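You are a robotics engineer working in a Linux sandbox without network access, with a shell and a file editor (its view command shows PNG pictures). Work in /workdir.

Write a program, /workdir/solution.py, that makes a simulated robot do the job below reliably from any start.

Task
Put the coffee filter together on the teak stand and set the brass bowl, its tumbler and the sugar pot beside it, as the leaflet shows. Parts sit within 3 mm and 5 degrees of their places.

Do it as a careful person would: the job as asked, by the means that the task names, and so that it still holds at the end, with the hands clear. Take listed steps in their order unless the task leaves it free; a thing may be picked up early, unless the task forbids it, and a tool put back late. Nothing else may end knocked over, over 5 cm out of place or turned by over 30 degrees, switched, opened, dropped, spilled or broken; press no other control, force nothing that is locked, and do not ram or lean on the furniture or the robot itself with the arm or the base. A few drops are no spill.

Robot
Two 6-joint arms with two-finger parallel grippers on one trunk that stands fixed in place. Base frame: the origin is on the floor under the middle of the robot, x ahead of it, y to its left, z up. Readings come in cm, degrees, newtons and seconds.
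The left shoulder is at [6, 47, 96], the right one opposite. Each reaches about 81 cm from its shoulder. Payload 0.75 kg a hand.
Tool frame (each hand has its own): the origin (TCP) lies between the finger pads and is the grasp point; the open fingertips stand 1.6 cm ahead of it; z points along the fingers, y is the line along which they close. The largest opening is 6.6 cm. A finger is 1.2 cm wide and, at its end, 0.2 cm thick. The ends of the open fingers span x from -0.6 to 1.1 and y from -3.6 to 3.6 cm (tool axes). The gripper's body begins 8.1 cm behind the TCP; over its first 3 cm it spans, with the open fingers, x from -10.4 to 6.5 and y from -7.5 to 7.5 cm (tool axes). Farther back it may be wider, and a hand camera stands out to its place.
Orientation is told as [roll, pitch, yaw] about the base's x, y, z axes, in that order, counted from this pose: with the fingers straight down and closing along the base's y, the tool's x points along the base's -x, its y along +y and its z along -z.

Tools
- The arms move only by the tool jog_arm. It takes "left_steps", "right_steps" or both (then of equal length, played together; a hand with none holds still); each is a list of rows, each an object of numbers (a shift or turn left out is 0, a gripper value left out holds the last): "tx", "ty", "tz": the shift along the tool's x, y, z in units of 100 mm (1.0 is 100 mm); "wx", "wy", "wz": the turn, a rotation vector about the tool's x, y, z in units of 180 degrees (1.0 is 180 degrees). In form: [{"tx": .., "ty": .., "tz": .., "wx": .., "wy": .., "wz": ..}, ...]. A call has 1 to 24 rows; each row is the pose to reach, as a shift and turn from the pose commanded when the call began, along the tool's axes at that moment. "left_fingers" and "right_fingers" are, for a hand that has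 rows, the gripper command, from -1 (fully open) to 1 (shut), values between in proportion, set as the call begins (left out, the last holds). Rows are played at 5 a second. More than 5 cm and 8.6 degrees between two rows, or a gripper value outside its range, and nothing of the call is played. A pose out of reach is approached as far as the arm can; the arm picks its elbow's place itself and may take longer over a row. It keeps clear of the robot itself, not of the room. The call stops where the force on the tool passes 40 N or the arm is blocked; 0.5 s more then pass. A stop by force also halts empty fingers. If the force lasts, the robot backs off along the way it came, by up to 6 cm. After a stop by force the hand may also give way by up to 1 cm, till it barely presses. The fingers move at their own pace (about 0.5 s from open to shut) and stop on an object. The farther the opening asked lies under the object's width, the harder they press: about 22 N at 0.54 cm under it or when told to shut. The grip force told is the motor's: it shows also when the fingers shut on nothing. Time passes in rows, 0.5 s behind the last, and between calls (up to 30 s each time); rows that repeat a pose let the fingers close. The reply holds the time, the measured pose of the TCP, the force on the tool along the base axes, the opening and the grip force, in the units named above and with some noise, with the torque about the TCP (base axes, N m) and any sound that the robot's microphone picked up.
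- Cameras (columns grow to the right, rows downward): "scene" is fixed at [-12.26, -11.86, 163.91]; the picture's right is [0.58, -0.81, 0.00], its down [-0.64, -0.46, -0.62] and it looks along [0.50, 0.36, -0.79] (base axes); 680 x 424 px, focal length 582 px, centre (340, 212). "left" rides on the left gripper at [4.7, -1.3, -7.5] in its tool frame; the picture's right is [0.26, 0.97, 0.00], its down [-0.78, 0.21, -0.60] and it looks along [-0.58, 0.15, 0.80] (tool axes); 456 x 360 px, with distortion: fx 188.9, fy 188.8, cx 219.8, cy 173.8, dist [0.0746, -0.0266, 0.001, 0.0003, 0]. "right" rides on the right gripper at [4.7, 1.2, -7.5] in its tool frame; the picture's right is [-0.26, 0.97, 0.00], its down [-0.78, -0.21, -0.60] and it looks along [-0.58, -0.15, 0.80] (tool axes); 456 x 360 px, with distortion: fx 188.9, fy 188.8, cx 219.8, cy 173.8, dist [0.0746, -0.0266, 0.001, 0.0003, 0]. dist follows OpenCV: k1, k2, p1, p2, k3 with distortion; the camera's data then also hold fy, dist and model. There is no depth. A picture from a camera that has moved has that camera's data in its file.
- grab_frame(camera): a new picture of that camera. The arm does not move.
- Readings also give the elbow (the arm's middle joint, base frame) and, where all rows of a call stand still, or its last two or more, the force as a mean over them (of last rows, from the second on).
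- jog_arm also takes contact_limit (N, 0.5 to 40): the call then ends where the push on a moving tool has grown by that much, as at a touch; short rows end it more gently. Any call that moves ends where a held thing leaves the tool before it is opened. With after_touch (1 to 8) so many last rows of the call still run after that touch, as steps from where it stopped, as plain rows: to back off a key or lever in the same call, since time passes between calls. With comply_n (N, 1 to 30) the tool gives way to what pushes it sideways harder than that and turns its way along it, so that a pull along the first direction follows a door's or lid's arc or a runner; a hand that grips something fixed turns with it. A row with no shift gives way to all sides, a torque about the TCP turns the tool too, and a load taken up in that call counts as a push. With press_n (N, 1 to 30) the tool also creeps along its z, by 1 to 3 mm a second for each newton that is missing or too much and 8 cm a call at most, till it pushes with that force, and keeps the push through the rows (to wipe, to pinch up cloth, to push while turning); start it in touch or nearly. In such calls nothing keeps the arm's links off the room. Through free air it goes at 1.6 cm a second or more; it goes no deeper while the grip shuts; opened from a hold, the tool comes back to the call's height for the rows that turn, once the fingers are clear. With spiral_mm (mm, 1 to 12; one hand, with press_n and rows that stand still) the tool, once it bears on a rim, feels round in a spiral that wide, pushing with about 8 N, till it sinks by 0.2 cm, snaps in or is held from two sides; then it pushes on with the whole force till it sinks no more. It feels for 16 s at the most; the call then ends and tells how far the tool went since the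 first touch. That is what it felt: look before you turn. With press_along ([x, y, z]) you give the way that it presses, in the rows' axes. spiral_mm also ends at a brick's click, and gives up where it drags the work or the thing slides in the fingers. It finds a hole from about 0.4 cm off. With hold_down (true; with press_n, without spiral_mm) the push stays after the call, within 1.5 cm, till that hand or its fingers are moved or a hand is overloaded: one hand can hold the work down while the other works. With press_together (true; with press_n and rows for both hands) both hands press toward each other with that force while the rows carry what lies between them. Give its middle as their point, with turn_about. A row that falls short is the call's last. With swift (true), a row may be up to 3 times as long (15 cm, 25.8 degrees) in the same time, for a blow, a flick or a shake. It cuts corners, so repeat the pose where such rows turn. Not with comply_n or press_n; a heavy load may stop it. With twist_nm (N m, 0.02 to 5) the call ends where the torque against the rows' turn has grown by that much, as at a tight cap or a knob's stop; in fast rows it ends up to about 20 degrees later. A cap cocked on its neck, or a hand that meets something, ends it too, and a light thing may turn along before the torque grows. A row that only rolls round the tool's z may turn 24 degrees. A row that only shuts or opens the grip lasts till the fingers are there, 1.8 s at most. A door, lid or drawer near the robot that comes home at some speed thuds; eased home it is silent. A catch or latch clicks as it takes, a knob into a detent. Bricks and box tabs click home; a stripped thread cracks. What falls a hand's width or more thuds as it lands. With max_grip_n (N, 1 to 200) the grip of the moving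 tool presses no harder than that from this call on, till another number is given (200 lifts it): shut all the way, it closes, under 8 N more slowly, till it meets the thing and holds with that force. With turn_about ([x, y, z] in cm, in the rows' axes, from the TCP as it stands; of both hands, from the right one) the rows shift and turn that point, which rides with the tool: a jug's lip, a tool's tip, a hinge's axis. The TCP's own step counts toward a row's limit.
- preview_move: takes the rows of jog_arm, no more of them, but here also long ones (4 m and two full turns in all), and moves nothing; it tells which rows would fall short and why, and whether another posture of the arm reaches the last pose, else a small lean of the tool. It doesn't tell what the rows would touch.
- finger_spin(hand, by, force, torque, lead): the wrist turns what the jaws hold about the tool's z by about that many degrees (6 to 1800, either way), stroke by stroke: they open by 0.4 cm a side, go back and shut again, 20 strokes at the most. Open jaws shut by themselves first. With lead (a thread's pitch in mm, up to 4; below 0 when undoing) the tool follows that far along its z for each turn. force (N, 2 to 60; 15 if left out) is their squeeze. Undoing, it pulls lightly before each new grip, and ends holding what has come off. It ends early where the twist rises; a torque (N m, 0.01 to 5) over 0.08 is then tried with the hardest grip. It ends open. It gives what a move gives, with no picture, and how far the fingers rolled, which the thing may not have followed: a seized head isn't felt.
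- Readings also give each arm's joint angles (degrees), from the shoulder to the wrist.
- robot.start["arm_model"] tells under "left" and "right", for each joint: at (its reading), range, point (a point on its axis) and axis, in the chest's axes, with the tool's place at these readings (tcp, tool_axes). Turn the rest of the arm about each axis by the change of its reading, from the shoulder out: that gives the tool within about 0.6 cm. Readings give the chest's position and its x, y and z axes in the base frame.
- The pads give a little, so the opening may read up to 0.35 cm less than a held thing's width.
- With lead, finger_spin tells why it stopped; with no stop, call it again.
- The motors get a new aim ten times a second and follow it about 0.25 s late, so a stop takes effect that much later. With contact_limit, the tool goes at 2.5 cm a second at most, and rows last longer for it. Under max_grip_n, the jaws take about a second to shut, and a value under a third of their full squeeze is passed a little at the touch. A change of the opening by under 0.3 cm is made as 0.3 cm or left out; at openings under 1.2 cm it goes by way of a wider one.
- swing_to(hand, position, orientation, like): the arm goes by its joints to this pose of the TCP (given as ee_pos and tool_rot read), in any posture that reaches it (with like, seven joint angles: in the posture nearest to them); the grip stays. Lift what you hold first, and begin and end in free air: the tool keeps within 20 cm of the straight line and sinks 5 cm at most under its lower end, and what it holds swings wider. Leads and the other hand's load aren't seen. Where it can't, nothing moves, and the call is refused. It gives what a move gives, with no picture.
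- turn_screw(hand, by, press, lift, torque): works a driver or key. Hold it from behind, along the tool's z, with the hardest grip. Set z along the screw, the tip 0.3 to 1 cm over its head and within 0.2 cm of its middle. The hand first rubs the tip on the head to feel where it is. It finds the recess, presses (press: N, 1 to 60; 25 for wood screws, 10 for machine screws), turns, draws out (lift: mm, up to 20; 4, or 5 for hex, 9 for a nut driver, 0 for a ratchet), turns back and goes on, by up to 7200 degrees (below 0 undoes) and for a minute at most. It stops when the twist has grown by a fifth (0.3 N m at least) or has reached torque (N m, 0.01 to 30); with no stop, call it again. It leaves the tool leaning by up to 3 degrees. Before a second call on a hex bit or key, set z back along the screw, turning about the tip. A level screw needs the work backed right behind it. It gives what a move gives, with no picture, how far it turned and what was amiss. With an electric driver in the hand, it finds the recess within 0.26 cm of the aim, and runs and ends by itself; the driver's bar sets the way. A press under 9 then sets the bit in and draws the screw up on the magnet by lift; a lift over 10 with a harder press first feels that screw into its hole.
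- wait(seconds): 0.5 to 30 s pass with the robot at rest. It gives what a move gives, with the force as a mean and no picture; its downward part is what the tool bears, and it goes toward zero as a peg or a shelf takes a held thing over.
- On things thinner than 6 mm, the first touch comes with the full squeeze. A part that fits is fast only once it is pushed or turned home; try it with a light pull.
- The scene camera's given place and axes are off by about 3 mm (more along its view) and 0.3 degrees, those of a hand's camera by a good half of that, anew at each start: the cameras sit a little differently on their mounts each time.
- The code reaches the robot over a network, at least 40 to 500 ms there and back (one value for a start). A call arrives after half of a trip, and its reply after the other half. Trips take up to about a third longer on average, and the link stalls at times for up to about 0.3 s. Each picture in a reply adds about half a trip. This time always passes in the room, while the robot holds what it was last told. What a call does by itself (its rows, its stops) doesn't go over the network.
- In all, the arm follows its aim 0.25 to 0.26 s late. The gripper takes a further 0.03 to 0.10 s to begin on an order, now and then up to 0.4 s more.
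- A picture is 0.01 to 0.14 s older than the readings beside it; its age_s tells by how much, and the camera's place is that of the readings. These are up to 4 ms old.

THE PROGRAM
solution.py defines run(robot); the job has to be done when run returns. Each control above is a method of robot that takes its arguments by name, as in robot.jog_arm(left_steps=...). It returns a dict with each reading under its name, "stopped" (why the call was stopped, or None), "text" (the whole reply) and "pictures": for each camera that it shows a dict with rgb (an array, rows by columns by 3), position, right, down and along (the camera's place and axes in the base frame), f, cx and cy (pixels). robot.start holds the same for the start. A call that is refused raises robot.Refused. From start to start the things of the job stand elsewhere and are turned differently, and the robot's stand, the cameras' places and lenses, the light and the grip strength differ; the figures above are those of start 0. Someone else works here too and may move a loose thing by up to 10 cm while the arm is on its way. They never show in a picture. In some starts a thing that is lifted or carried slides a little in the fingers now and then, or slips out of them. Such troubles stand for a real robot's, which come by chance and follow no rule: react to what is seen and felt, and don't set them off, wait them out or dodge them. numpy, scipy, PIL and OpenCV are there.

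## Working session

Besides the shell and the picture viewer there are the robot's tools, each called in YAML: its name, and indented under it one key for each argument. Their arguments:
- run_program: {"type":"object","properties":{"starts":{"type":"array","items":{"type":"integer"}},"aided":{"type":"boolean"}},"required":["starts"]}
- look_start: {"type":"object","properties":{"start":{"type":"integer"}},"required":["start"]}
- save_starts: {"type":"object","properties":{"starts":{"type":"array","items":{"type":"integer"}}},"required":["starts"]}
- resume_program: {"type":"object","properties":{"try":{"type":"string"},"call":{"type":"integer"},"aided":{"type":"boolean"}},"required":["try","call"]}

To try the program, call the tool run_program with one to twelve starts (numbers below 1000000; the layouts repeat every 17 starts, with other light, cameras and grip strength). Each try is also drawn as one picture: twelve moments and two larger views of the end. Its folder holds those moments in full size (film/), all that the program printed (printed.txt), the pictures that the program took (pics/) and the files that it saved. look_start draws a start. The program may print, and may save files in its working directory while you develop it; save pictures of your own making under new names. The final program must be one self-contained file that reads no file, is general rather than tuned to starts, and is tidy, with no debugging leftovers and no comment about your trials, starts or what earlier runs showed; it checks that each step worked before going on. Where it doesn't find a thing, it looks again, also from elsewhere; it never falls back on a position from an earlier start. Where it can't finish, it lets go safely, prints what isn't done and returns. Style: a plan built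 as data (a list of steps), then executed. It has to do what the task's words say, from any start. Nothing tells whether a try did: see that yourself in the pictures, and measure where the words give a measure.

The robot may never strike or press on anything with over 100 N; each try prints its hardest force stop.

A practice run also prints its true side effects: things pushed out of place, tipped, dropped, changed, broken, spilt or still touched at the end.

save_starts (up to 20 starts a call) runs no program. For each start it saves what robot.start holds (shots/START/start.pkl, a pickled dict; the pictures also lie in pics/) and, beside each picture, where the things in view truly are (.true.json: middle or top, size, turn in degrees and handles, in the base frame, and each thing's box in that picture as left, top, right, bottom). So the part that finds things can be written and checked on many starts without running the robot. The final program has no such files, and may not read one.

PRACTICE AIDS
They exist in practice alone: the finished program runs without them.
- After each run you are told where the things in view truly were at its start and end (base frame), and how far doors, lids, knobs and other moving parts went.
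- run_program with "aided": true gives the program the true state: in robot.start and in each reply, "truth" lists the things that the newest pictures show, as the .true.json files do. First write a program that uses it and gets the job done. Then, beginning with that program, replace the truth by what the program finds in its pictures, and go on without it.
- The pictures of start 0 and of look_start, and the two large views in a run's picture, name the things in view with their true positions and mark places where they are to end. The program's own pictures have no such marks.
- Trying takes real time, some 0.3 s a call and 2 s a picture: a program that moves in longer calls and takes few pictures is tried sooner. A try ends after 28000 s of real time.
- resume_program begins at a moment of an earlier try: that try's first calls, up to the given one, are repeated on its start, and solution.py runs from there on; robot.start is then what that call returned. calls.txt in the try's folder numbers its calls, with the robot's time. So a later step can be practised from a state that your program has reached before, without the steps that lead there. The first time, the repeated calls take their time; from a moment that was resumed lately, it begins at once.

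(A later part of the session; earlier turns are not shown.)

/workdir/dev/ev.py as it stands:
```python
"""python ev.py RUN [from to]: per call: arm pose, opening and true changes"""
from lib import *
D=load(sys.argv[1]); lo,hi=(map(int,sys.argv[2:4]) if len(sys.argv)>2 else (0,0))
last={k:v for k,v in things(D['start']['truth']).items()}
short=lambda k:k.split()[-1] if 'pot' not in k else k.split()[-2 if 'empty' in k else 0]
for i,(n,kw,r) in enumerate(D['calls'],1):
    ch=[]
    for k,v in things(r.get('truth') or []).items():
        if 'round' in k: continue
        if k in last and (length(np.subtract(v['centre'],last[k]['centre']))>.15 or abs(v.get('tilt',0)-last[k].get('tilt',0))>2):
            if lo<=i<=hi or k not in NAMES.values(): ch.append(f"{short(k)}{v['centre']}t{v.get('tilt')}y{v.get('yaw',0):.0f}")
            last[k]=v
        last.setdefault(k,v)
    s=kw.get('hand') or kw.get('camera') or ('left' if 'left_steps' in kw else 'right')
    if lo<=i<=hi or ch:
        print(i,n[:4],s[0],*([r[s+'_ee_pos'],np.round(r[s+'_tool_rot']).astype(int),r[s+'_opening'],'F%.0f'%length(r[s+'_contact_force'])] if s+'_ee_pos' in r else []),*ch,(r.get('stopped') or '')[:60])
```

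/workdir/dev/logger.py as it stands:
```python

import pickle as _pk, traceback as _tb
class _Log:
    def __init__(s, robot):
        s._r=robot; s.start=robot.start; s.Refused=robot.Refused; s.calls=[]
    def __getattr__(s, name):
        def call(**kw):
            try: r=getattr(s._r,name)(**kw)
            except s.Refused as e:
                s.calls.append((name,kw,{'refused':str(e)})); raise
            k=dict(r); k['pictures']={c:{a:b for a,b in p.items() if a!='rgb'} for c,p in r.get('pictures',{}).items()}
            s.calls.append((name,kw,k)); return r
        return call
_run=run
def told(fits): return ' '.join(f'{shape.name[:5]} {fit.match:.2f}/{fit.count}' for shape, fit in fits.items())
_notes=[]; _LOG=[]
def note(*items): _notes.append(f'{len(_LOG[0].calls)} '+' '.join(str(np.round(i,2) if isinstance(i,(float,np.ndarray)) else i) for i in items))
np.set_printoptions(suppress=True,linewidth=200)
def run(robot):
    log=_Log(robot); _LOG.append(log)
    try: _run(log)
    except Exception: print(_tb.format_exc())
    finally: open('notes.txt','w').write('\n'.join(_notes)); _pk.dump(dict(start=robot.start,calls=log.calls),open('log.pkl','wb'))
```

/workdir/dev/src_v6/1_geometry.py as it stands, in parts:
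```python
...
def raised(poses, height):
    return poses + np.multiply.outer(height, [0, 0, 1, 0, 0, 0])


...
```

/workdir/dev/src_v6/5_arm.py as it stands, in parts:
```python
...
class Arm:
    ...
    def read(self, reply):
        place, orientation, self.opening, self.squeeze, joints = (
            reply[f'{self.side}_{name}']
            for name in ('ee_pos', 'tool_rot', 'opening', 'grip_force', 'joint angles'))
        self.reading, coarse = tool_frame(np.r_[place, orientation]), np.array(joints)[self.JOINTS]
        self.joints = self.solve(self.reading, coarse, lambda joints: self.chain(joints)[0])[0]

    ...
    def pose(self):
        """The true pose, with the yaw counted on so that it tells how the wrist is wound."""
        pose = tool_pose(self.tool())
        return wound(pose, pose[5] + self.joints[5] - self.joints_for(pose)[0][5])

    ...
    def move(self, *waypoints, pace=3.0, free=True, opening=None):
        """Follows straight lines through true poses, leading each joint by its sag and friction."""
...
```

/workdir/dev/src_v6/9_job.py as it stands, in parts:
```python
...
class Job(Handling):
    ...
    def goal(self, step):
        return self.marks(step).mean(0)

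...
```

```bash
cd /workdir; ls; ls dev src; cat dev/final.sh dev/build.sh; wc -l src/*
```

```text
dev
pics
runs
shots
solution.py
src
start0
dev:
a5.py
a6.py
ac.py
ac2.py
around.py
base.py
bench.py
build.sh
c1.py
calib.py
cases
collect.py
crop.py
dumpf.py
e1.py
e2.py
e3.py
e4.py
e5.py
ed.py
ev.py
f1.py
f2.py
fallen
final.sh
fing.pkl
fl.py
g1.py
g2.py
g3.py
g4.py
g5.py
g6.py
g7.py
h1.py
k1.py
k2.py
lag.py
lf.py
lib.py
lint.py
logger.py
m7.py
m8.py
mask0.pkl
mont.py
mounts.pkl
multi.py
off.py
p1.py
p2.py
p3.py
poses4.pkl
q1.py
q2.py
q3.py
q4.py
q5.py
q6.py
rp.py
sets.pkl
slides.py
sm.py
so.py
src_v1
src_v2
src_v3
src_v4
src_v5
src_v6
st.py
t1.py
t2.py
t3.py
t4.py
t5.py
t6.py
t7.py
t8.py
tr.py
vis0.py
x1.py
x2.py
x3.py
x4.py
z1.py

src:
1_geometry.py
2_things.py
3_vision.py
4_search.py
5_arm.py
6_planning.py
7_workplace.py
8_handling.py
9_job.py
#!/bin/bash
cd /workdir; cat src/[0-9]*.py | grep -v "note(" > solution.py; python -c "import ast;ast.parse(open('solution.py').read())"
#!/bin/bash
cd /workdir; cat src/[0-9]*.py "$@" > solution.py; python -c "import ast;ast.parse(open('solution.py').read())"
  120 src/1_geometry.py
  267 src/2_things.py
  188 src/3_vision.py
  126 src/4_search.py
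  240 src/5_arm.py
  177 src/6_planning.py
  272 src/7_workplace.py
  143 src/8_handling.py
  186 src/9_job.py
 1719 total
```

```bash
cd /workdir; ls -d */030* 2>/dev/null; ls; python dev/ev.py 030_start228 35 52 | cut -c1-260
```

```text
runs/030_start211
runs/030_start224
runs/030_start225
runs/030_start228
dev
pics
runs
shots
solution.py
src
start0
35 jog_ l [44.81, 17.94, 83.91] [  3 -30  17] 5.64 F9 lower[44.1, 17.1, 82.1]t0y169 
36 grab l 
37 jog_ l [45.31, 15.35, 83.82] [  3 -30   6] 5.64 F10 lower[44.6, 14.6, 82.1]t0y158 
38 grab l 
39 jog_ l [45.93, 12.7, 83.66] [  3 -30  -4] 5.64 F10 lower[45.2, 11.9, 82.0]t0y148 
40 grab l 
41 grab l 
42 jog_ l [46.29, 12.7, 82.88] [  3 -30  -4] 5.64 F10 lower[45.5, 11.9, 81.2]t0y148 
43 grab l 
44 jog_ l [46.22, 12.7, 82.88] [  3 -30  -4] 5.64 F12 
45 jog_ l [46.17, 12.7, 81.66] [  3 -30  -4] 5.64 F10 lower[45.4, 11.9, 80.0]t0y147 
46 grab l 
47 jog_ l [45.76, 12.81, 82.58] [  3 -28  -4] 5.64 F8 lower[45.0, 12.0, 81.0]t1y147 stand[45.3, 2.4, 76.9]t0y-89 
48 jog_ l [45.82, 12.75, 82.71] [  3 -29  -4] 5.64 F7 
49 grab l 
50 jog_ l [45.75, 12.72, 82.71] [  3 -30  -4] 5.64 F14 
51 jog_ l [45.75, 12.74, 82.72] [  3 -30  -4] 5.64 F4 
52 jog_ l [45.76, 12.76, 82.79] [  3 -29  -4] 5.64 F9 
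```

```bash
cd /workdir; cat src/8_handling.py src/9_job.py
```

```text
# ---------------------------------------------------------------------------------- handling

class Handling(Workplace):
    """Picks parts up, carries them and lets them go, checking every move."""

    def __init__(self, robot):
        super().__init__(robot)
        self.grasp, self.lifted = None, set()

    def grasp_pose(self, height):
        """The pose of the chosen grasp, so far short of the part as it was last measured."""
        _, _, part, load, yaw = self.grasp
        body = self.bodies[part]
        way = body.pose[:3, 2] if body.shape is part else UP
        return wound(tool_pose(frame(height * way) @ body.pose @ inverse(load.pose)), yaw)

    def make_room(self, grasp, sequel):
        """Sets a loose neighbour aside if that allows for a much better grasp."""
        place = self.bodies[grasp.part].place
        for other, body in self.space.without(grasp.part).bodies.items():
            if other not in self.seated and length(body.place - place) < 13:
                better = self.space.without(other).best_grasp(self.arms, grasp.part, sequel)
                if better.cost < min(grasp.cost - 15, IMPOSSIBLE):
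                    self.stand_aside(other, body.place + 8 * unit(body.place - place))
                    raise Trouble(f'the {other.name} was in the way')

    def reach_for(self, part, sequel, may_make_room=True):
        """Chooses a grasp and brings the open fingers just over the part, measuring it twice."""
        grasp = self.space.best_grasp(self.arms, part, sequel)
        if grasp.cost > 15 and may_make_room:
            self.make_room(grasp, sequel)
        if grasp.cost > IMPOSSIBLE:
            raise Trouble(f'no grasp serves for the {part.name}')
        self.grasp, arm = grasp, grasp.arm
        note('grasp', part.name, grasp.cost, arm.side, grasp.load.grip.height, self.grasp_pose(0))
        self.go(arm, self.grasp_pose(max(HOVER, grasp.load.clearance + 1)), WIDE_OPEN)
        self.sight(arm, part)
        arm.settle(self.grasp_pose(grasp.load.clearance), 0.15, 2)
        self.sight(arm, part)
        return arm

    def pick_up(self):
        _, arm, part, planned, _ = self.grasp
        arm.grip(planned.grip.gape)
        arm.settle(self.grasp_pose(planned.clearance), 0.1, 2)
        if arm.settle(self.grasp_pose(0), 0.12, 3) > 0.5:
            raise Trouble(f'the fingers did not get round the {part.name}')
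        arm.grip(0)
        if not planned.grip.fits(arm.opening):
            raise Trouble(f'the fingers did not close on the {part.name}')
        hold = inverse(arm.tool()) @ self.bodies.pop(part).pose
        hold[1, 3] = planned.place[1]
        arm.held = Load(planned.shape, planned.grip, hold)
        self.lifted.add(part)
        arm.move(raised(arm.pose(), 2.0), pace=1.0)
        self.check_load(arm)

    def check_load(self, arm, seats=()):
        """Measures how the load sits in the hand and where the hand is; returns the fits."""
        load = arm.held
        if not (arm.loaded and load.grip.fits(arm.opening)):
            raise Trouble(f'the {load.shape.name} is not properly in the hand')
        fits = self.measure(arm, self.snap(arm), seats)
        note('load', told(fits), (arm.tool() @ load.pose)[:3, 3], tilt_of(arm.tool() @ load.pose), load.place, arm.opening)
        if fits[load.shape].refuted:
            raise Trouble(f'the {load.shape.name} is not seen in the hand')
        load.match = min(load.match, fits[load.shape].match)
        return fits

    def has_slid(self, arm):
        """Looks whether the load has slid in the fingers, and if so follows it."""
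        load, before, eye = arm.held, arm.held.pose, inverse(arm.camera_on_tool(arm.errors))
        slides = load.grip.slides(load.grasped, -arm.tool()[2, :3])
        if not arm.loaded:
            raise Trouble(f'the {load.shape.name} has slipped out')
        if arm.opening < load.grip.width / 2:
            load.pose = slides[-1]
        else:
            picture, best = self.snap(arm), 0.4
            for pose in (before, *slides):
                body = Load(load.shape, load.grip, pose)
                fit = EdgeFit(picture, load.shape, lambda steps: eye @ body.moved(steps), held=body)
                step, _ = fit.solve(np.zeros(6), np.diag(body.spread) ** 2)
                if fit.match > best:
                    best, load.pose = fit.match + 0.03, body.moved(step)
                if pose is before and fit.match > 0.85 * load.match:
                    break
                note('   slide?', fit.match, fit.count, body.moved(step)[:3, 3], tilt_of(arm.tool() @ body.moved(step)))
        return length(carry(load.pose - before, load.shape.hull)).max() > 0.7

    def bring(self, arm, choose, rise):
        """Carries the load to `rise` over a pose, which it chooses anew if the load slides.

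        A load that has slid would drag, so it is looked at every few cm.
        """
        for _ in range(4):
            pose = choose(arm, arm.held)[1]
            route = self.space.route(arm, raised(pose, rise), arm.opening)
            for stop in stops([arm.pose(), *route], 3.5):
                arm.move(stop, pace=2.0)
                if self.has_slid(arm):
                    note('SLID', arm.held.place, arm.opening)
                    break
            else:
                return pose
        raise Trouble(f'the {arm.held.shape.name} keeps sliding')

    def let_go(self):
        """Opens the fingers a little and draws them back, clear of the part."""
        _, arm, part, planned, _ = self.grasp
        if arm.loaded:
            self.bodies[part] = Body(part, frame((arm.tool() @ arm.held.pose)[:3, 3]), self.PERCHED)
        arm.grip(max(planned.grip.slack, arm.opening))
        arm.held = self.grasp = None
        back = np.r_[-arm.tool()[:3, 2], 0, 0, 0]
        arm.move(arm.pose() + back * planned.clearance / max(back[2], 0.6), pace=1.5)

    def set_down(self, arm, near):
        """Lowers the load onto a free spot near a place, as upright as its hold allows."""
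        self.has_slid(arm)
        pose = self.bring(arm, partial(self.space.best_spot, near), HEADROOM)
        note('aside', pose, tilt_of(tool_frame(pose) @ arm.held.pose))
        arm.lower(pose, HEADROOM)

    def stand_aside(self, part, near, may_make_room=False):
        """Picks up a part, which may lie, and stands it near a place."""
        arm = self.reach_for(part, partial(self.space.without(part).best_spot, near), may_make_room)
        self.pick_up()
        self.set_down(arm, near)
        self.let_go()

    def free_hand(self):
        """Sets down what is still in the hand, and draws the fingers back."""
        if self.grasp:
            arm = self.grasp.arm
            for _ in range(2):
                with suppress(Trouble):
                    if arm.loaded:
                        self.set_down(arm, arm.pose()[:3])
                    break
            self.let_go()


# --------------------------------------------------------------------------------------- job

class Job(Handling):
    """Carries out a plan, looking round anew and trying again after every setback."""
    SETBACKS = 8
    # From the middle of a seat, where a part is tried until it goes in, and how near it must end.
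    TRIALS = [(np.zeros(3), 0.16), *((trial, 0.25) for trial in (0 * UP, *ring(0.15, 0, 4)[:-1]))]
    TOLERANCE = 0.27

    def __init__(self, robot, plan):
        super().__init__(robot)
        self.plan = plan

    def undone(self):
        return [step for step in self.plan if step.part not in self.seated]

    def marks(self, step):
        """Where the part's foot belongs by the stand, and where by its seat."""
        y = STAND.recesses[step.recess][0]
        marks = carry(self.stand.pose, np.array([[0, y, step.level]] * 2))
        if step.seat:
            marks[1, :2] = self.bodies[step.seat].place[:2]
        return marks

    def goal(self, step):
        return self.marks(step).mean(0)

    def rise(self, step):
        """How far above its goal a part is first held: a seat's rim is given a wide berth."""
        if step.seat:
            return self.bodies[step.seat].place[2] + step.seat.height + 3 - self.goal(step)[2]
        return step.depth + HEADROOM

    def fits_seat(self, step, pose, tolerance):
        off = pose[:3, 3] - self.marks(step)
        if length(off[0]) < 2: note('   off', off[0], off[1], tilt_of(pose))
        return (abs(off[0, 2]) < max(0.28, 0.16 * step.depth) and tilt_of(pose) < 3.5
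                and length(off[:, :2]).max() < tolerance)

    def approve(self, arm, step):
        """Counts a part that was just sighted as seated if it is.

        The line of sight to its rim is surer than how far off the rim is, which the seat tells.
        """
        part, body, level = step.part, self.bodies[step.part], self.goal(step)[2]
        rim = body.place + part.rings[0][1] * body.pose[:3, 2]
        sight, foot = rim - arm.camera(arm.errors)[:3, 3], rim - part.rings[0][1] * UP
        foot[:2] += sight[:2] * (level - foot[2]) / sight[2]
        if self.fits_seat(step, frame(foot, body.pose[:3, :3]), self.TOLERANCE):
            self.bodies[part] = Body(part, frame(np.r_[foot[:2], level]), self.SEATED)
            self.seated.add(part)
        return part in self.seated

    def seating(self, step, arm, load):
        """The lowest cost of seating a load, and the pose for that."""
        return self.space.without(step.part).best_pose(
            arm, load.pose, self.goal(step), self.rise(step), load.grip.slack, 0.5)

    def sure_seating(self, step, arm, load):
        cost, pose = self.seating(step, arm, load)
        if cost > IMPOSSIBLE or tilt_of(inverse(load.grasped) @ load.pose) > 15:
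            raise Trouble(f'the {step.part.name} cannot be seated as it is held')
        return cost, pose

    def check_over_seat(self, arm, step):
        """Measures the load and its seat in one picture, and tells the load's frame."""
        if self.check_load(arm, [step.seat] if step.seat else [])[STAND].refuted:
            raise Trouble('the stand is not where it was')
        return arm.tool() @ arm.held.pose

    def put_down(self, arm, step):
        """Carries the load to its seat and lowers it, trying round the middle till it goes in."""
        def over(offset):
            return holding_poses(arm.held.pose, self.goal(step) + offset, yaw)

        yaw = self.bring(arm, partial(self.sure_seating, step), self.rise(step))[5]
        self.check_over_seat(arm, step)
        drift, start = np.zeros(3), step.depth + 0.35
        for trial, tolerance in self.TRIALS:
            aim = trial * bool(step.depth) - drift
            arm.settle(over(aim + start * UP), 0.15, 2, arm.held.place)
            self.check_over_seat(arm, step)
            arm.settle(over(aim + start * UP), 0.06, 6, arm.held.place)
            arm.lower(over(aim), start)
            now = self.check_over_seat(arm, step)
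            note('seat', aim)
            if self.fits_seat(step, now, tolerance):
                return
            drift = 0.5 * np.clip(now[:3, 3] - self.goal(step) - aim, -0.2, 0.2) * [1, 1, 0]
        raise Trouble(f'the {step.part.name} does not go into its seat')

    def place(self, step):
        """One step of the plan."""
        if step.part not in self.bodies:
            raise Trouble(f'the {step.part.name} is not to be seen')
        if self.bodies[step.part].shape is not step.part:
            self.stand_aside(step.part, self.bodies[step.part].place, may_make_room=True)
            raise Trouble(f'the {step.part.name} had to be stood up')
        arm = self.reach_for(step.part, partial(self.seating, step))
        if not self.approve(arm, step):
            self.pick_up()
            self.put_down(arm, step)
            self.let_go()
            self.sight(arm, step.part)
            if not self.approve(arm, step):
                raise Trouble(f'the {step.part.name} does not sit right')

    def view_goal(self, step):
        """A picture from straight over a step's goal, and the arm that took it."""
        arm = self.arm_for(self.goal(step))
        picture = self.view(arm, self.goal(step) + step.part.height * UP, 25)
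        self.locate(arm, picture)
        return arm, picture

    def found_at_goal(self, step):
        """Looks for a part at its goal, seated or not."""
        part, (arm, picture) = step.part, self.view_goal(step)
        near = length(TopView.grid - self.goal(step)[:2]) < 1.5
        scores = np.where(near, self.likeness([picture], part, step.level), -1)
        note('inspect', part.name, arm.anchored, scores.max())
        if not arm.anchored or scores.max() < 0.75 * part.sure:
            return False
        cell = np.unravel_index(scores.argmax(), scores.shape)
        self.bodies[part] = Body(part, frame(TopView.points(step.level)[cell]), self.PERCHED)
        if self.measure(arm, picture, [part])[part].match < 0.5:
            del self.bodies[part]
        return part in self.bodies

    def review(self):
        """Looks at the topmost seated part in each recess; tells whether all are still there."""
        before = len(self.seated)
        for recess in reversed(STAND.recesses):
            for step in reversed(self.plan):
                if step.recess == recess and step.part in self.seated:
                    if not self.measure(*self.view_goal(step), [step.part])[step.part].refuted:
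                        break
                    self.seated.remove(step.part)
        return len(self.seated) == before

    def look_round(self):
        """Finds out how everything stands, at the start and after a setback."""
        self.free_hand()
        if self.stand is None:
            for arm in self.arms[::-1]:
                self.draw_back(arm)
            self.working = None
            self.find_stand()
        for arm in self.arms:
            arm.doubt()
        step = self.undone()[0]
        if step.part in self.lifted:
            if self.found_at_goal(step):
                return
            self.review()
        pictures, missing = self.survey([step.part for step in self.undone()])
        if step.part in missing:
            self.find_fallen(pictures, step.part, [self.goal(step)])
        elif step.part in self.lifted:
            self.find_fallen(pictures, step.part, [self.bodies[step.part].place])

    def carry_out(self):
        setbacks, unsure = Counter(), True
        while self.undone() and max(setbacks.values(), default=0) < self.SETBACKS:
            try:
                if unsure:
                    self.look_round()
                unsure = False
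                self.place(self.undone()[0])
                if not self.undone() and not self.review():
                    raise Trouble('a part is no longer in its place')
            except (Trouble, self.robot.Refused) as trouble:
                print(f'Setback: {trouble}')
                note('SETBACK', trouble)
                setbacks[len(self.undone())] += 1
                unsure = True
        try:
            self.free_hand()
            self.park()
        except (Trouble, self.robot.Refused) as trouble:
            print(f'The hand could not be drawn clear: {trouble}')
        undone = ', '.join(step.part.name for step in self.undone())
        print(f'Not done: {undone}' if undone else 'All parts are in their places.')


def run(robot):
    Job(robot, PLAN).carry_out()
```

```bash
cd /workdir; cat src/5_arm.py; sed -n 1,80p runs/030_start228/notes.txt | cut -c1-220
```

```text
# --------------------------------------------------------------------------------------- arm

class Arm:
    """One arm, with running estimates of how it errs and of how its joints stick."""
    JOINTS = [0, 1, 3, 4, 5, 6]
    BASE, OFFSET, FLEX, PLAY, MOUNT = (slice(k, k + 6) for k in range(0, 30, 6))
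    ERROR_SPREAD = np.array([1.5, 1.5, 0.7, 0.15, 0.15, 0.5,
                             1, 1, 1, 2.5, 2.5, 2.5,
                             0, 0.15, 0.15, 0.5, 0.5, 0.5,
                             0.08, 0.08, 0.08, 0.12, 0.12, 0.12,
                             0.17, 0.17, 0.35, 0.2, 0.2, 0.2])
    FRICTION = np.array([0.3, 0.55, 0.38, 0.25, 0.15, 0.25])

    def __init__(self, robot, side):
        self.robot, self.side, self.sign = robot, side, 1 if side == 'left' else -1
        start = robot.start
        model, chest = start['arm_model'][side], np.array(start['chest position'])
        self.home, self.limits, pivots, axes = (np.array(model[key], float)[self.JOINTS]
                                                for key in ('at', 'range', 'point', 'axis'))
        self.pivots, self.axes = pivots + chest, unit(axes)
        self.shoulder = self.pivots[1]
        self.home_tool = frame(model['tcp'] + chest, Rotation.from_matrix(
            np.transpose(model['tool_axes'])).as_matrix())
        self.errors, self.covariance = np.zeros(30), np.diag(self.ERROR_SPREAD ** 2)
        self.lead = np.c_[np.zeros((6, 2)), self.FRICTION]
        self.lead_covariance = np.tile(np.diag([0.15, 0.1, 0.08]) ** 2, (6, 1, 1))
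        self.read(start)
        self.mount = inverse(self.reading) @ Picture(start['pictures'][side]).pose
        self.parking = np.r_[self.shoulder + [19, -5 * self.sign, 14], 0, 0, 0]
        self.gate = np.r_[self.shoulder + [19, -20 * self.sign, 14], 0, 0, 0]
        self.last_seen, self.aim, self.held = self.joints, None, None
        self.mount_known = self.anchored = False

    @property
    def loaded(self):
        return self.held is not None and self.opening > 0.06 and self.squeeze > 5

    def read(self, reply):
        place, orientation, self.opening, self.squeeze, joints = (
            reply[f'{self.side}_{name}']
            for name in ('ee_pos', 'tool_rot', 'opening', 'grip_force', 'joint angles'))
        self.reading, coarse = tool_frame(np.r_[place, orientation]), np.array(joints)[self.JOINTS]
        self.joints = self.solve(self.reading, coarse, lambda joints: self.chain(joints)[0])[0]

    def chain(self, joints):
        """The tool's frame, and the joints' pivots and axes, as the motors tell them."""
        link, pivots, axes = frame(np.zeros(joints.shape[:-1] + (3,))), [], []
        for k, (pivot, axis) in enumerate(zip(self.pivots, self.axes)):
            pivots.append(link[..., :3, :3] @ pivot + link[..., :3, 3])
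            axes.append(link[..., :3, :3] @ axis)
            rotation = turn((joints[..., k:k + 1] - self.home[k]) * axis)
            link = link @ frame(pivot - rotation @ pivot, rotation)
        return link @ self.home_tool, np.stack(pivots, -2), np.stack(axes, -2)

    def loads(self, joints):
        """Roughly the torque of gravity on each joint, in N m."""
        tool, pivots, axes = self.chain(joints)
        masses = ((0.8, pivots[..., 1:3, :].mean(-2), 1), (0.9, pivots[..., 3, :], 3),
                  (0.8, carry(tool, np.array([[-1.8, 0, -11]]))[..., 0, :], 5))
        return sum(-0.1 * mass * np.cross(axes, place[..., None, :] - pivots)[..., 2]
                   * (np.arange(6) <= last) for mass, place, last in masses)

    def tool(self, joints=None, errors=None):
        """Where the tool truly is."""
        joints = self.joints if joints is None else joints
        errors = self.errors if errors is None else errors
        bent = (joints + errors[..., self.OFFSET] + errors[..., self.PLAY]
                + errors[..., self.FLEX] * self.loads(joints))
        base = frame(self.shoulder) @ nudge(errors[..., self.BASE]) @ frame(-self.shoulder)
        return base @ self.chain(bent)[0]

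    def camera_on_tool(self, errors):
        return self.mount @ nudge(errors[..., self.MOUNT])

    def camera(self, errors):
        return self.tool(errors=errors) @ self.camera_on_tool(errors)

    def pose(self):
        """The true pose, with the yaw counted on so that it tells how the wrist is wound."""
        pose = tool_pose(self.tool())
        return wound(pose, pose[5] + self.joints[5] - self.joints_for(pose)[0][5])

    def solve(self, targets, joints, forward):
        """Joint angles that bring `forward` to the targets, and how far it stays off."""
        for _ in range(25):
            now = forward(joints)
            miss = np.concatenate([targets[..., :3, 3] - now[..., :3, 3], 20 * np.radians(
                angles(targets[..., :3, :3] @ np.swapaxes(now[..., :3, :3], -1, -2)))], -1)
            if np.abs(miss).max() < 1e-3:
                break
            _, pivots, axes = self.chain(joints)
            rates = np.concatenate([np.cross(axes, now[..., None, :3, 3] - pivots), 20 * axes], -1)
            step = np.degrees(np.linalg.solve(rates @ np.swapaxes(rates, -1, -2) + 0.1 * np.eye(6),
                                              rates @ miss[..., None])[..., 0])
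            joints = joints + step * 20 / np.maximum(20, np.abs(step).max(-1, keepdims=True))
        return joints, length(miss)

    def joints_for(self, poses):
        """Joint angles for true poses, and the room left to the nearest joint limit."""
        targets = tool_frame(poses)
        wrist = targets[..., :3, 3] - 20 * targets[..., :3, 2] - self.shoulder
        waist = -bearing(wrist)
        guess = np.stack(np.broadcast_arrays(waist, 20, 70, 0, 80, waist + poses[..., 5]), -1)
        joints, miss = self.solve(targets, guess, self.tool)
        room = np.minimum(joints - self.limits[:, 0], self.limits[:, 1] - joints).min(-1)
        room = np.min([room, joints[..., 4] - 15, joints[..., 2] - 20], 0)
        return joints, np.where(miss < 0.02, room, -90)

    def viewpoints(self, places, height, pitches, yaws):
        """Poses at a height over the table from which places are seen clear of the fingers."""
        poses = np.stack(np.broadcast_arrays(0, 0, TABLE + height, 0, pitches, yaws), -1)
        tools = tool_frame(poses)
        eyes, sights = (tools @ self.mount)[:, :3, 3] - places, tools[:, :3, :3] @ [-0.21, 0, 1]
        poses[:, :2] = (sights * eyes[:, 2:] / sights[:, 2:] - eyes)[:, :2]
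        return poses

    def anchor(self, camera):
        """Takes the likeliest errors that put the camera at this frame as a first estimate."""
        errors, noise = self.errors, np.diag(np.repeat([0.2, 0.4], 3) ** 2)
        for _ in range(3):
            trials = np.vstack([errors, errors + 1e-3 * np.eye(30)])
            misses = step_of(inverse(camera) @ self.camera(trials))
            slopes = (misses[1:] - misses[0]).T / 1e-3
            errors = self.errors + self.covariance @ slopes.T @ np.linalg.solve(
                slopes @ self.covariance @ slopes.T + noise,
                slopes @ (errors - self.errors) - misses[0])
        self.errors = errors

    def doubt(self):
        """Takes back some trust in the estimate, so that a wrong one can be put right."""
        spread = 0.2 * self.ERROR_SPREAD
        spread[self.MOUNT] = 0
        self.covariance, self.anchored = self.covariance + np.diag(spread ** 2), False

    def forget_play(self):
        """The play in the gears is taken up anew once the joints have moved."""
        keep = np.ones(30)
        keep[self.PLAY] = np.exp(-0.05 - np.abs(self.joints - self.last_seen).max() / 8)
        self.errors, self.last_seen = self.errors * keep, self.joints
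        self.covariance = (self.covariance * np.outer(keep, keep)
                           + np.diag((1 - keep ** 2) * self.ERROR_SPREAD ** 2))

    def take_over(self):
        """Commands the pose where the arm stands, so that later rows count from a known one."""
        pose = tool_pose(self.reading)
        like = np.insert(self.joints, 2, 0.0)
        self.aim = self.reading
        with suppress(self.robot.Refused):
            self.read(self.robot.swing_to(hand=self.side, position=pose[:3].tolist(),
                                          orientation=pose[3:].tolist(), like=like.tolist()))

    def play(self, aims, opening=None):
        """Plays commanded frames as rows, with more rows if it is a long way to the first."""
        way = step_of(inverse(self.aim) @ aims[0])
        shares = np.linspace(0, 1, 2 + int(max(length(way[:3]) / 4.5, length(way[3:]) / 8)))[1:]
        aims = np.vstack([self.aim @ nudge(np.outer(shares, way)), aims[1:]])
        for first in range(0, len(aims), 24):
            steps = step_of(inverse(self.aim) @ aims[first:first + 24]) / np.repeat([10, 180], 3)
            order = {self.side + '_steps': [dict(zip(('tx', 'ty', 'tz', 'wx', 'wy', 'wz'), row))
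                                            for row in steps.tolist()]}
            if opening is not None:
                order[self.side + '_fingers'] = float(np.clip(1 - opening / 3.3, -1, 1))
            reply = self.robot.jog_arm(**order)
            self.aim = aims[first:first + 24][-1]
            self.read(reply)
            if reply['stopped'] or 'out of reach' in reply['text']:
                self.take_over()
                raise Trouble(f"the {self.side} arm was stopped: {reply['stopped']}")

    def grip(self, opening):
        if self.aim is None:
            self.take_over()
        self.play(np.array([self.aim] * 4), opening)

    def move(self, *waypoints, pace=3.0, free=True, opening=None):
        """Follows straight lines through true poses, leading each joint by its sag and friction."""
        if self.aim is None:
            self.take_over()
        poses = spaced([self.pose(), *waypoints], pace)
        joints, room = self.joints_for(poses)
        if room.min() < -12 or (np.clip(joints, *self.limits.T) != joints).any():
            raise Trouble(f'the {self.side} arm does not reach')
        strides = np.diff(np.vstack([self.joints, joints]), axis=0)
        heading = np.clip(strides / 0.08, -1, 1)
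        terms = np.stack([self.loads(joints), np.ones_like(joints), heading], -1)
        aims = joints + (terms * self.lead).sum(-1)
        before = self.joints
        self.play(self.chain(np.vstack([aims, aims[-1:]]))[0], opening)
        if length(self.tool()[:3, 3] - poses[-1, :3]) > 3:
            self.take_over()
            raise Trouble(f'the {self.side} arm is held up')
        if free:
            self.learn_lead(terms[-1], aims[-1] - self.joints, np.abs(joints[-1] - before))

    def settle(self, target, tolerance, tries, point=(0, 0, 0)):
        """Repeats a small move until a point of the tool is where it should be; tells the miss."""
        for _ in range(tries):
            self.move(target, pace=1.5)
            miss = length(((self.tool() - tool_frame(target)) @ [*point, 1])[:3] * [1, 1, 0.6])
            if miss < tolerance:
                break
        return miss

    def lower(self, target, height):
        """Goes down from a height to just under a pose, in stages, and no farther once caught."""
        for level in np.linspace(height, -0.2, int(np.ceil((height + 0.2) / 1.6)) + 1)[1:]:
            self.move(raised(target, level), pace=0.4, free=False)
            if self.pose()[2] > target[2] + level + 0.6:
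                break

    def learn_lead(self, terms, lead, travel):
        for k in np.flatnonzero(travel > 0.1):
            covariance = self.lead_covariance[k] + np.diag([0, 0.02, 0.01]) ** 2
            noise = 0.15 + 0.03 * min(travel.max(), 10)
            gain = covariance @ terms[k] / (terms[k] @ covariance @ terms[k] + noise ** 2)
            self.lead[k] += gain * np.clip(lead[k] - terms[k] @ self.lead[k], -0.8, 0.8)
            self.lead_covariance[k] = covariance - np.outer(gain, terms[k] @ covariance)


def spaced(waypoints, pace):
    """Poses along the waypoints, `pace` cm or twice as many degrees apart, easing in and out."""
    waypoints = np.array(waypoints, float)
    legs = np.diff(waypoints, axis=0)
    rows = np.maximum(length(legs[:, :3]), length(legs[:, 3:]) / 2) / pace
    poses = []
    for start, leg, count in zip(waypoints, legs, rows):
        ends = [0.2, 0.7] if count > 1.5 else []
        middle = np.linspace(0.7 * bool(ends), count - 0.7 * bool(ends),
                             1 + int(np.ceil(count - 1.4 * bool(ends))))[1:]
        shares = np.r_[ends, middle, [count - 0.2, count] if ends else []] / max(count, 1e-9)
        poses += [start + share * leg for share in (shares if len(shares) else [1])]
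    return np.array(poses)


def stops(waypoints, stride):
    """The waypoints after the first, and poses between them at most `stride` apart on the level."""
    return [pose for start, end in zip(waypoints, waypoints[1:]) if length(end - start) > 0.1
            for pose in np.linspace(start, end, 2 + int(length((end - start)[:2]) / stride))[1:]]


17 survey 4 []
17 grasp lower pot 2.85 left 4.6 [ 43.19  21.82  80.74  -0.   -30.    40.  ]
20 sight lower pot 0.65941876 [43.13 22.12 76.  ] 0.0 0.47
22 sight lower pot 0.6957651 [43.14 22.17 76.  ] 0.0 0.06
30 load lower 0.64/175 teak  0.00/0 [43.11 22.29 77.8 ] 0.53 [2.6  0.01 4.12] 5.64
41 load lower 0.70/175 teak  0.61/88 [44.77 11.58 78.98] 0.04 [ 2.6  -0.01  4.15] 5.64
43 load lower 0.70/175 teak  0.60/87 [45.12 11.58 78.19] 0.15 [ 2.6  -0.01  4.15] 5.64
46 load lower 0.57/175 teak  0.55/83 [45.28 11.57 76.89] 1.1 [2.38 0.02 4.36] 5.64
46 seat [0. 0. 0.]
46    off [ 0.27 -0.01 -0.11] [ 0.27 -0.01 -0.11] 1.1
49 load lower 0.71/175 teak  0.58/74 [44.71 11.64 78.08] 0.76 [2.59 0.   4.15] 5.64
55 load lower 0.63/175 teak  0.55/78 [44.87 11.68 76.99] 0.2 [2.58 0.   4.16] 5.64
55 seat [-0.1   0.01  0.  ]
55    off [ 0.07  0.05 -0.01] [ 0.07  0.05 -0.01] 0.2
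58 sight lower pot 0.6689282 [44.83 11.62 76.97] 0.28 0.08
58    off [-0.01 -0.01 -0.03] [-0.01 -0.01 -0.03] 0.28
58 grasp upper pot 0.73 left 4.6 [ 33.53  20.5   80.7   -0.   -20.    40.  ]
60 sight upper pot 0.7669085 [33.66 20.4  76.  ] 0.0 0.33
62 sight upper pot 0.7386281 [33.66 20.39 76.01] 0.0 0.01
68 load upper 0.63/142 teak  0.69/35 [33.64 20.36 78.  ] 0.5 [1.82 0.03 4.27] 5.7
81 load upper 0.69/142 teak  0.62/87 lower 0.64/67 [44.53 11.62 85.92] 0.25 [ 1.81 -0.01  4.27] 5.7
83 load upper 0.70/142 teak  0.62/81 lower 0.73/51 [44.74 11.57 83.45] 0.13 [ 1.8  -0.    4.28] 5.7
91 load upper 0.69/142 teak  0.65/90 lower 0.35/44 [44.68 11.61 81.96] 0.11 [1.78 0.   4.29] 5.7
91 seat [0. 0. 0.]
91    off [-0.03 -0.01 -0.04] [-0.05 -0.02 -0.04] 0.11
94 sight upper pot 0.76271504 [44.76 11.51 81.93] 0.79 0.13
94    off [-0.09 -0.04 -0.07] [-0.1  -0.06 -0.07] 0.79
94 grasp plunger 0.44 left 3.4 [ 32.47  13.33  79.96   0.   -15.     0.  ]
96 sight plunger 0.7703149 [32.69 13.01 76.  ] 0.0 0.48
99 sight plunger 0.7666645 [32.69 13.03 76.  ] 0.0 0.02
105 load plung 0.74/69 teak  0.00/0 [32.68 12.95 78.14] 0.58 [1.2  0.01 3.88] 1.24
116 load plung 0.71/69 teak  0.73/192 upper 0.72/65 [44.58 11.7  92.41] 0.8 [ 1.27 -0.03  3.83] 1.24
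118 load plung 0.76/69 teak  0.72/192 upper 0.79/61 [44.71 11.62 89.65] 0.14 [ 1.24 -0.03  3.85] 1.24
128 load plung 0.77/32 teak  0.67/186 upper 0.57/54 [44.66 11.61 85.1 ] 0.51 [ 1.24 -0.03  3.81] 1.24
128 seat [0. 0. 0.]
128    off [-0.04  0.01  0.1 ] [ 0.03 -0.01  0.1 ] 0.51
131 sight plunger 0.6870465 [44.63 11.59 85.14] 0.14 0.05
131    off [ 0.   -0.02  0.14] [ 0.07 -0.04  0.14] 0.14
131 grasp lid 0.41 left 2.2 [ 32.99   3.67  79.33   0.   -15.     0.  ]
133 sight lid 0.72209716 [33.11  3.35 76.01] 0.0 0.33
135 sight lid 0.76594806 [33.11  3.32 76.  ] 0.0 0.04
141 load lid 0.77/78 teak  0.00/0 [32.96  3.33 77.78] 0.53 [ 0.87 -0.02  3.23] 1.64
154 load lid 0.70/78 teak  0.66/62 upper 0.68/48 [44.86 11.74 92.37] 0.42 [ 0.87 -0.04  3.18] 1.64
156 load lid 0.72/75 teak  0.67/74 upper 0.00/0 [44.76 11.59 89.65] 0.9 [ 0.85 -0.04  3.16] 1.64
161 load lid 0.75/75 teak  0.67/88 upper 0.13/80 [44.55 11.57 88.24] 0.24 [ 0.84 -0.04  3.16] 1.64
161 seat [0. 0. 0.]
161    off [-0.15 -0.03 -0.01] [-0.07 -0.01 -0.01] 0.24
164 sight lid 0.677926 [44.53 11.56 88.22] 0.46 0.03
164    off [-0.19 -0.03 -0.03] [-0.11 -0.01 -0.03] 0.46
164 grasp brass bowl 1.83 right 3.9 [ 43.44 -22.27  78.98  14.     0.   -30.  ]
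169 sight brass bowl 0.76055056 [ 45.03 -18.39  76.  ] 0.0 0.61
172 sight brass bowl 0.77816546 [ 45.04 -18.52  76.01] 0.0 0.13
178 load brass 0.53/106 teak  0.00/0 [ 45.05 -18.46  77.8 ] 1.53 [0.24 2.9  3.56] 0.47
193 load brass 0.63/106 teak  0.72/42 [44.73  1.96 79.03] 0.27 [0.25 2.9  3.57] 0.47
196 load brass 0.66/104 teak  0.72/34 [44.74  1.86 78.04] 0.15 [0.26 2.9  3.58] 0.47
202 load brass 0.65/104 teak  0.68/32 [44.78  2.1  76.99] 0.3 [0.25 2.91 3.57] 0.47
202 seat [0. 0. 0.]
202    off [ 0.02  0.13 -0.01] [ 0.02  0.13 -0.01] 0.3
205 sight brass bowl 0.6590265 [44.87  2.06 76.96] 0.27 0.11
205    off [ 0.06  0.07 -0.04] [ 0.06  0.07 -0.04] 0.27
205 grasp brass tumbler 0.38 right 7.3 [ 33.99 -10.12  81.84   6.    -5.     0.  ]
207 sight brass tumbler 0.68551964 [33.92 -7.53 76.01] 0.0 0.29
209 sight brass tumbler 0.61632645 [33.91 -7.51 76.03] 0.0 0.03
217 load brass 0.64/96 teak  0.60/21 [33.82 -7.79 77.78] 2.14 [0.85 1.58 6.13] 0.47
228 load brass 0.59/97 teak  0.72/100 brass 0.74/115 [44.7   2.   84.23] 0.05 [0.85 1.54 6.16] 0.47
231 load brass 0.63/78 teak  0.73/74 brass 0.73/87 [44.78  2.11 77.48] 0.39 [0.88 1.6  6.19] 0.47
239 load brass 0.63/78 teak  0.73/73 brass 0.74/87 [44.84  2.14 77.39] 0.44 [0.9  1.6  6.18] 0.47
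239 seat [0. 0. 0.]
239    off [ 0.06  0.13 -0.01] [-0.03  0.07 -0.01] 0.44
242 sight brass tumbler 0.69320524 [44.96  2.12 77.43] 0.41 0.13
242    off [0.15 0.11 0.03] [0.06 0.05 0.03] 0.41
242 grasp sugar pot 1.46 right 2.8 [ 31.94 -16.33  78.87   0.   -15.     0.  ]
244 sight sugar pot 0.7118909 [ 32.06 -16.15  76.  ] 0.0 0.43
247 sight sugar pot 0.7122452 [ 32.04 -16.16  76.  ] 0.0 0.02
255 load sugar 0.55/94 teak  0.61/26 [ 32.11 -16.02  78.01] 0.53 [0.77 0.01 2.68] 5.08
268 load sugar 0.69/94 teak  0.61/77 [44.73 -7.65 79.05] 0.2 [0.79 0.01 2.67] 5.08
270 load sugar 0.75/94 teak  0.63/70 [44.77 -7.66 78.3 ] 0.23 [0.79 0.01 2.67] 5.08
274 load sugar 0.72/94 teak  0.66/72 [44.97 -7.54 77.02] 0.44 [0.77 0.01 2.69] 5.08
274 seat [0. 0. 0.]
274    off [0.14 0.08 0.02] [0.14 0.08 0.02] 0.44
```

```bash
cd /workdir; python - <<'E'
p='src/9_job.py'
s=open(p).read()
old="""            drift = 0.5 * np.clip(now[:3, 3] - self.goal(step) - aim, -0.2, 0.2) * [1, 1, 0]
"""
new="""            miss = now[:3, 3] - self.goal(step)
            arm.move(raised(arm.pose(), start - miss[2]), pace=0.5)
            drift = 0.5 * np.clip(miss - aim, -0.2, 0.2) * [1, 1, 0]
"""
assert s.count(old)==1
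open(p,'w').write(s.replace(old,new))
E
dev/build.sh dev/logger.py; grep -c "seat \[" runs/02[389]_start*/notes.txt | awk -F: '{printf "%s ", $0} END {print ""}' | sed 's#runs/##g; s#/notes.txt##g'
```

```text
023_start200:0 023_start201:0 023_start202:0 023_start203:0 023_start204:0 023_start205:0 023_start206:0 023_start207:0 023_start208:0 023_start209:0 028_start210:0 028_start211:0 028_start212:0 028_start213:0 028_start214:0 028_start215:0 028_start216:0 028_start217:0 028_start218:0 028_start219:0 028_start220:0 028_start221:0 029_start222:8 029_start223:8 029_start224:10 029_start225:8 029_start226:8 029_start227:9 029_start228:9 029_start229:7 029_start230:9 029_start231:8 029_start232:7 029_start233:7 
```

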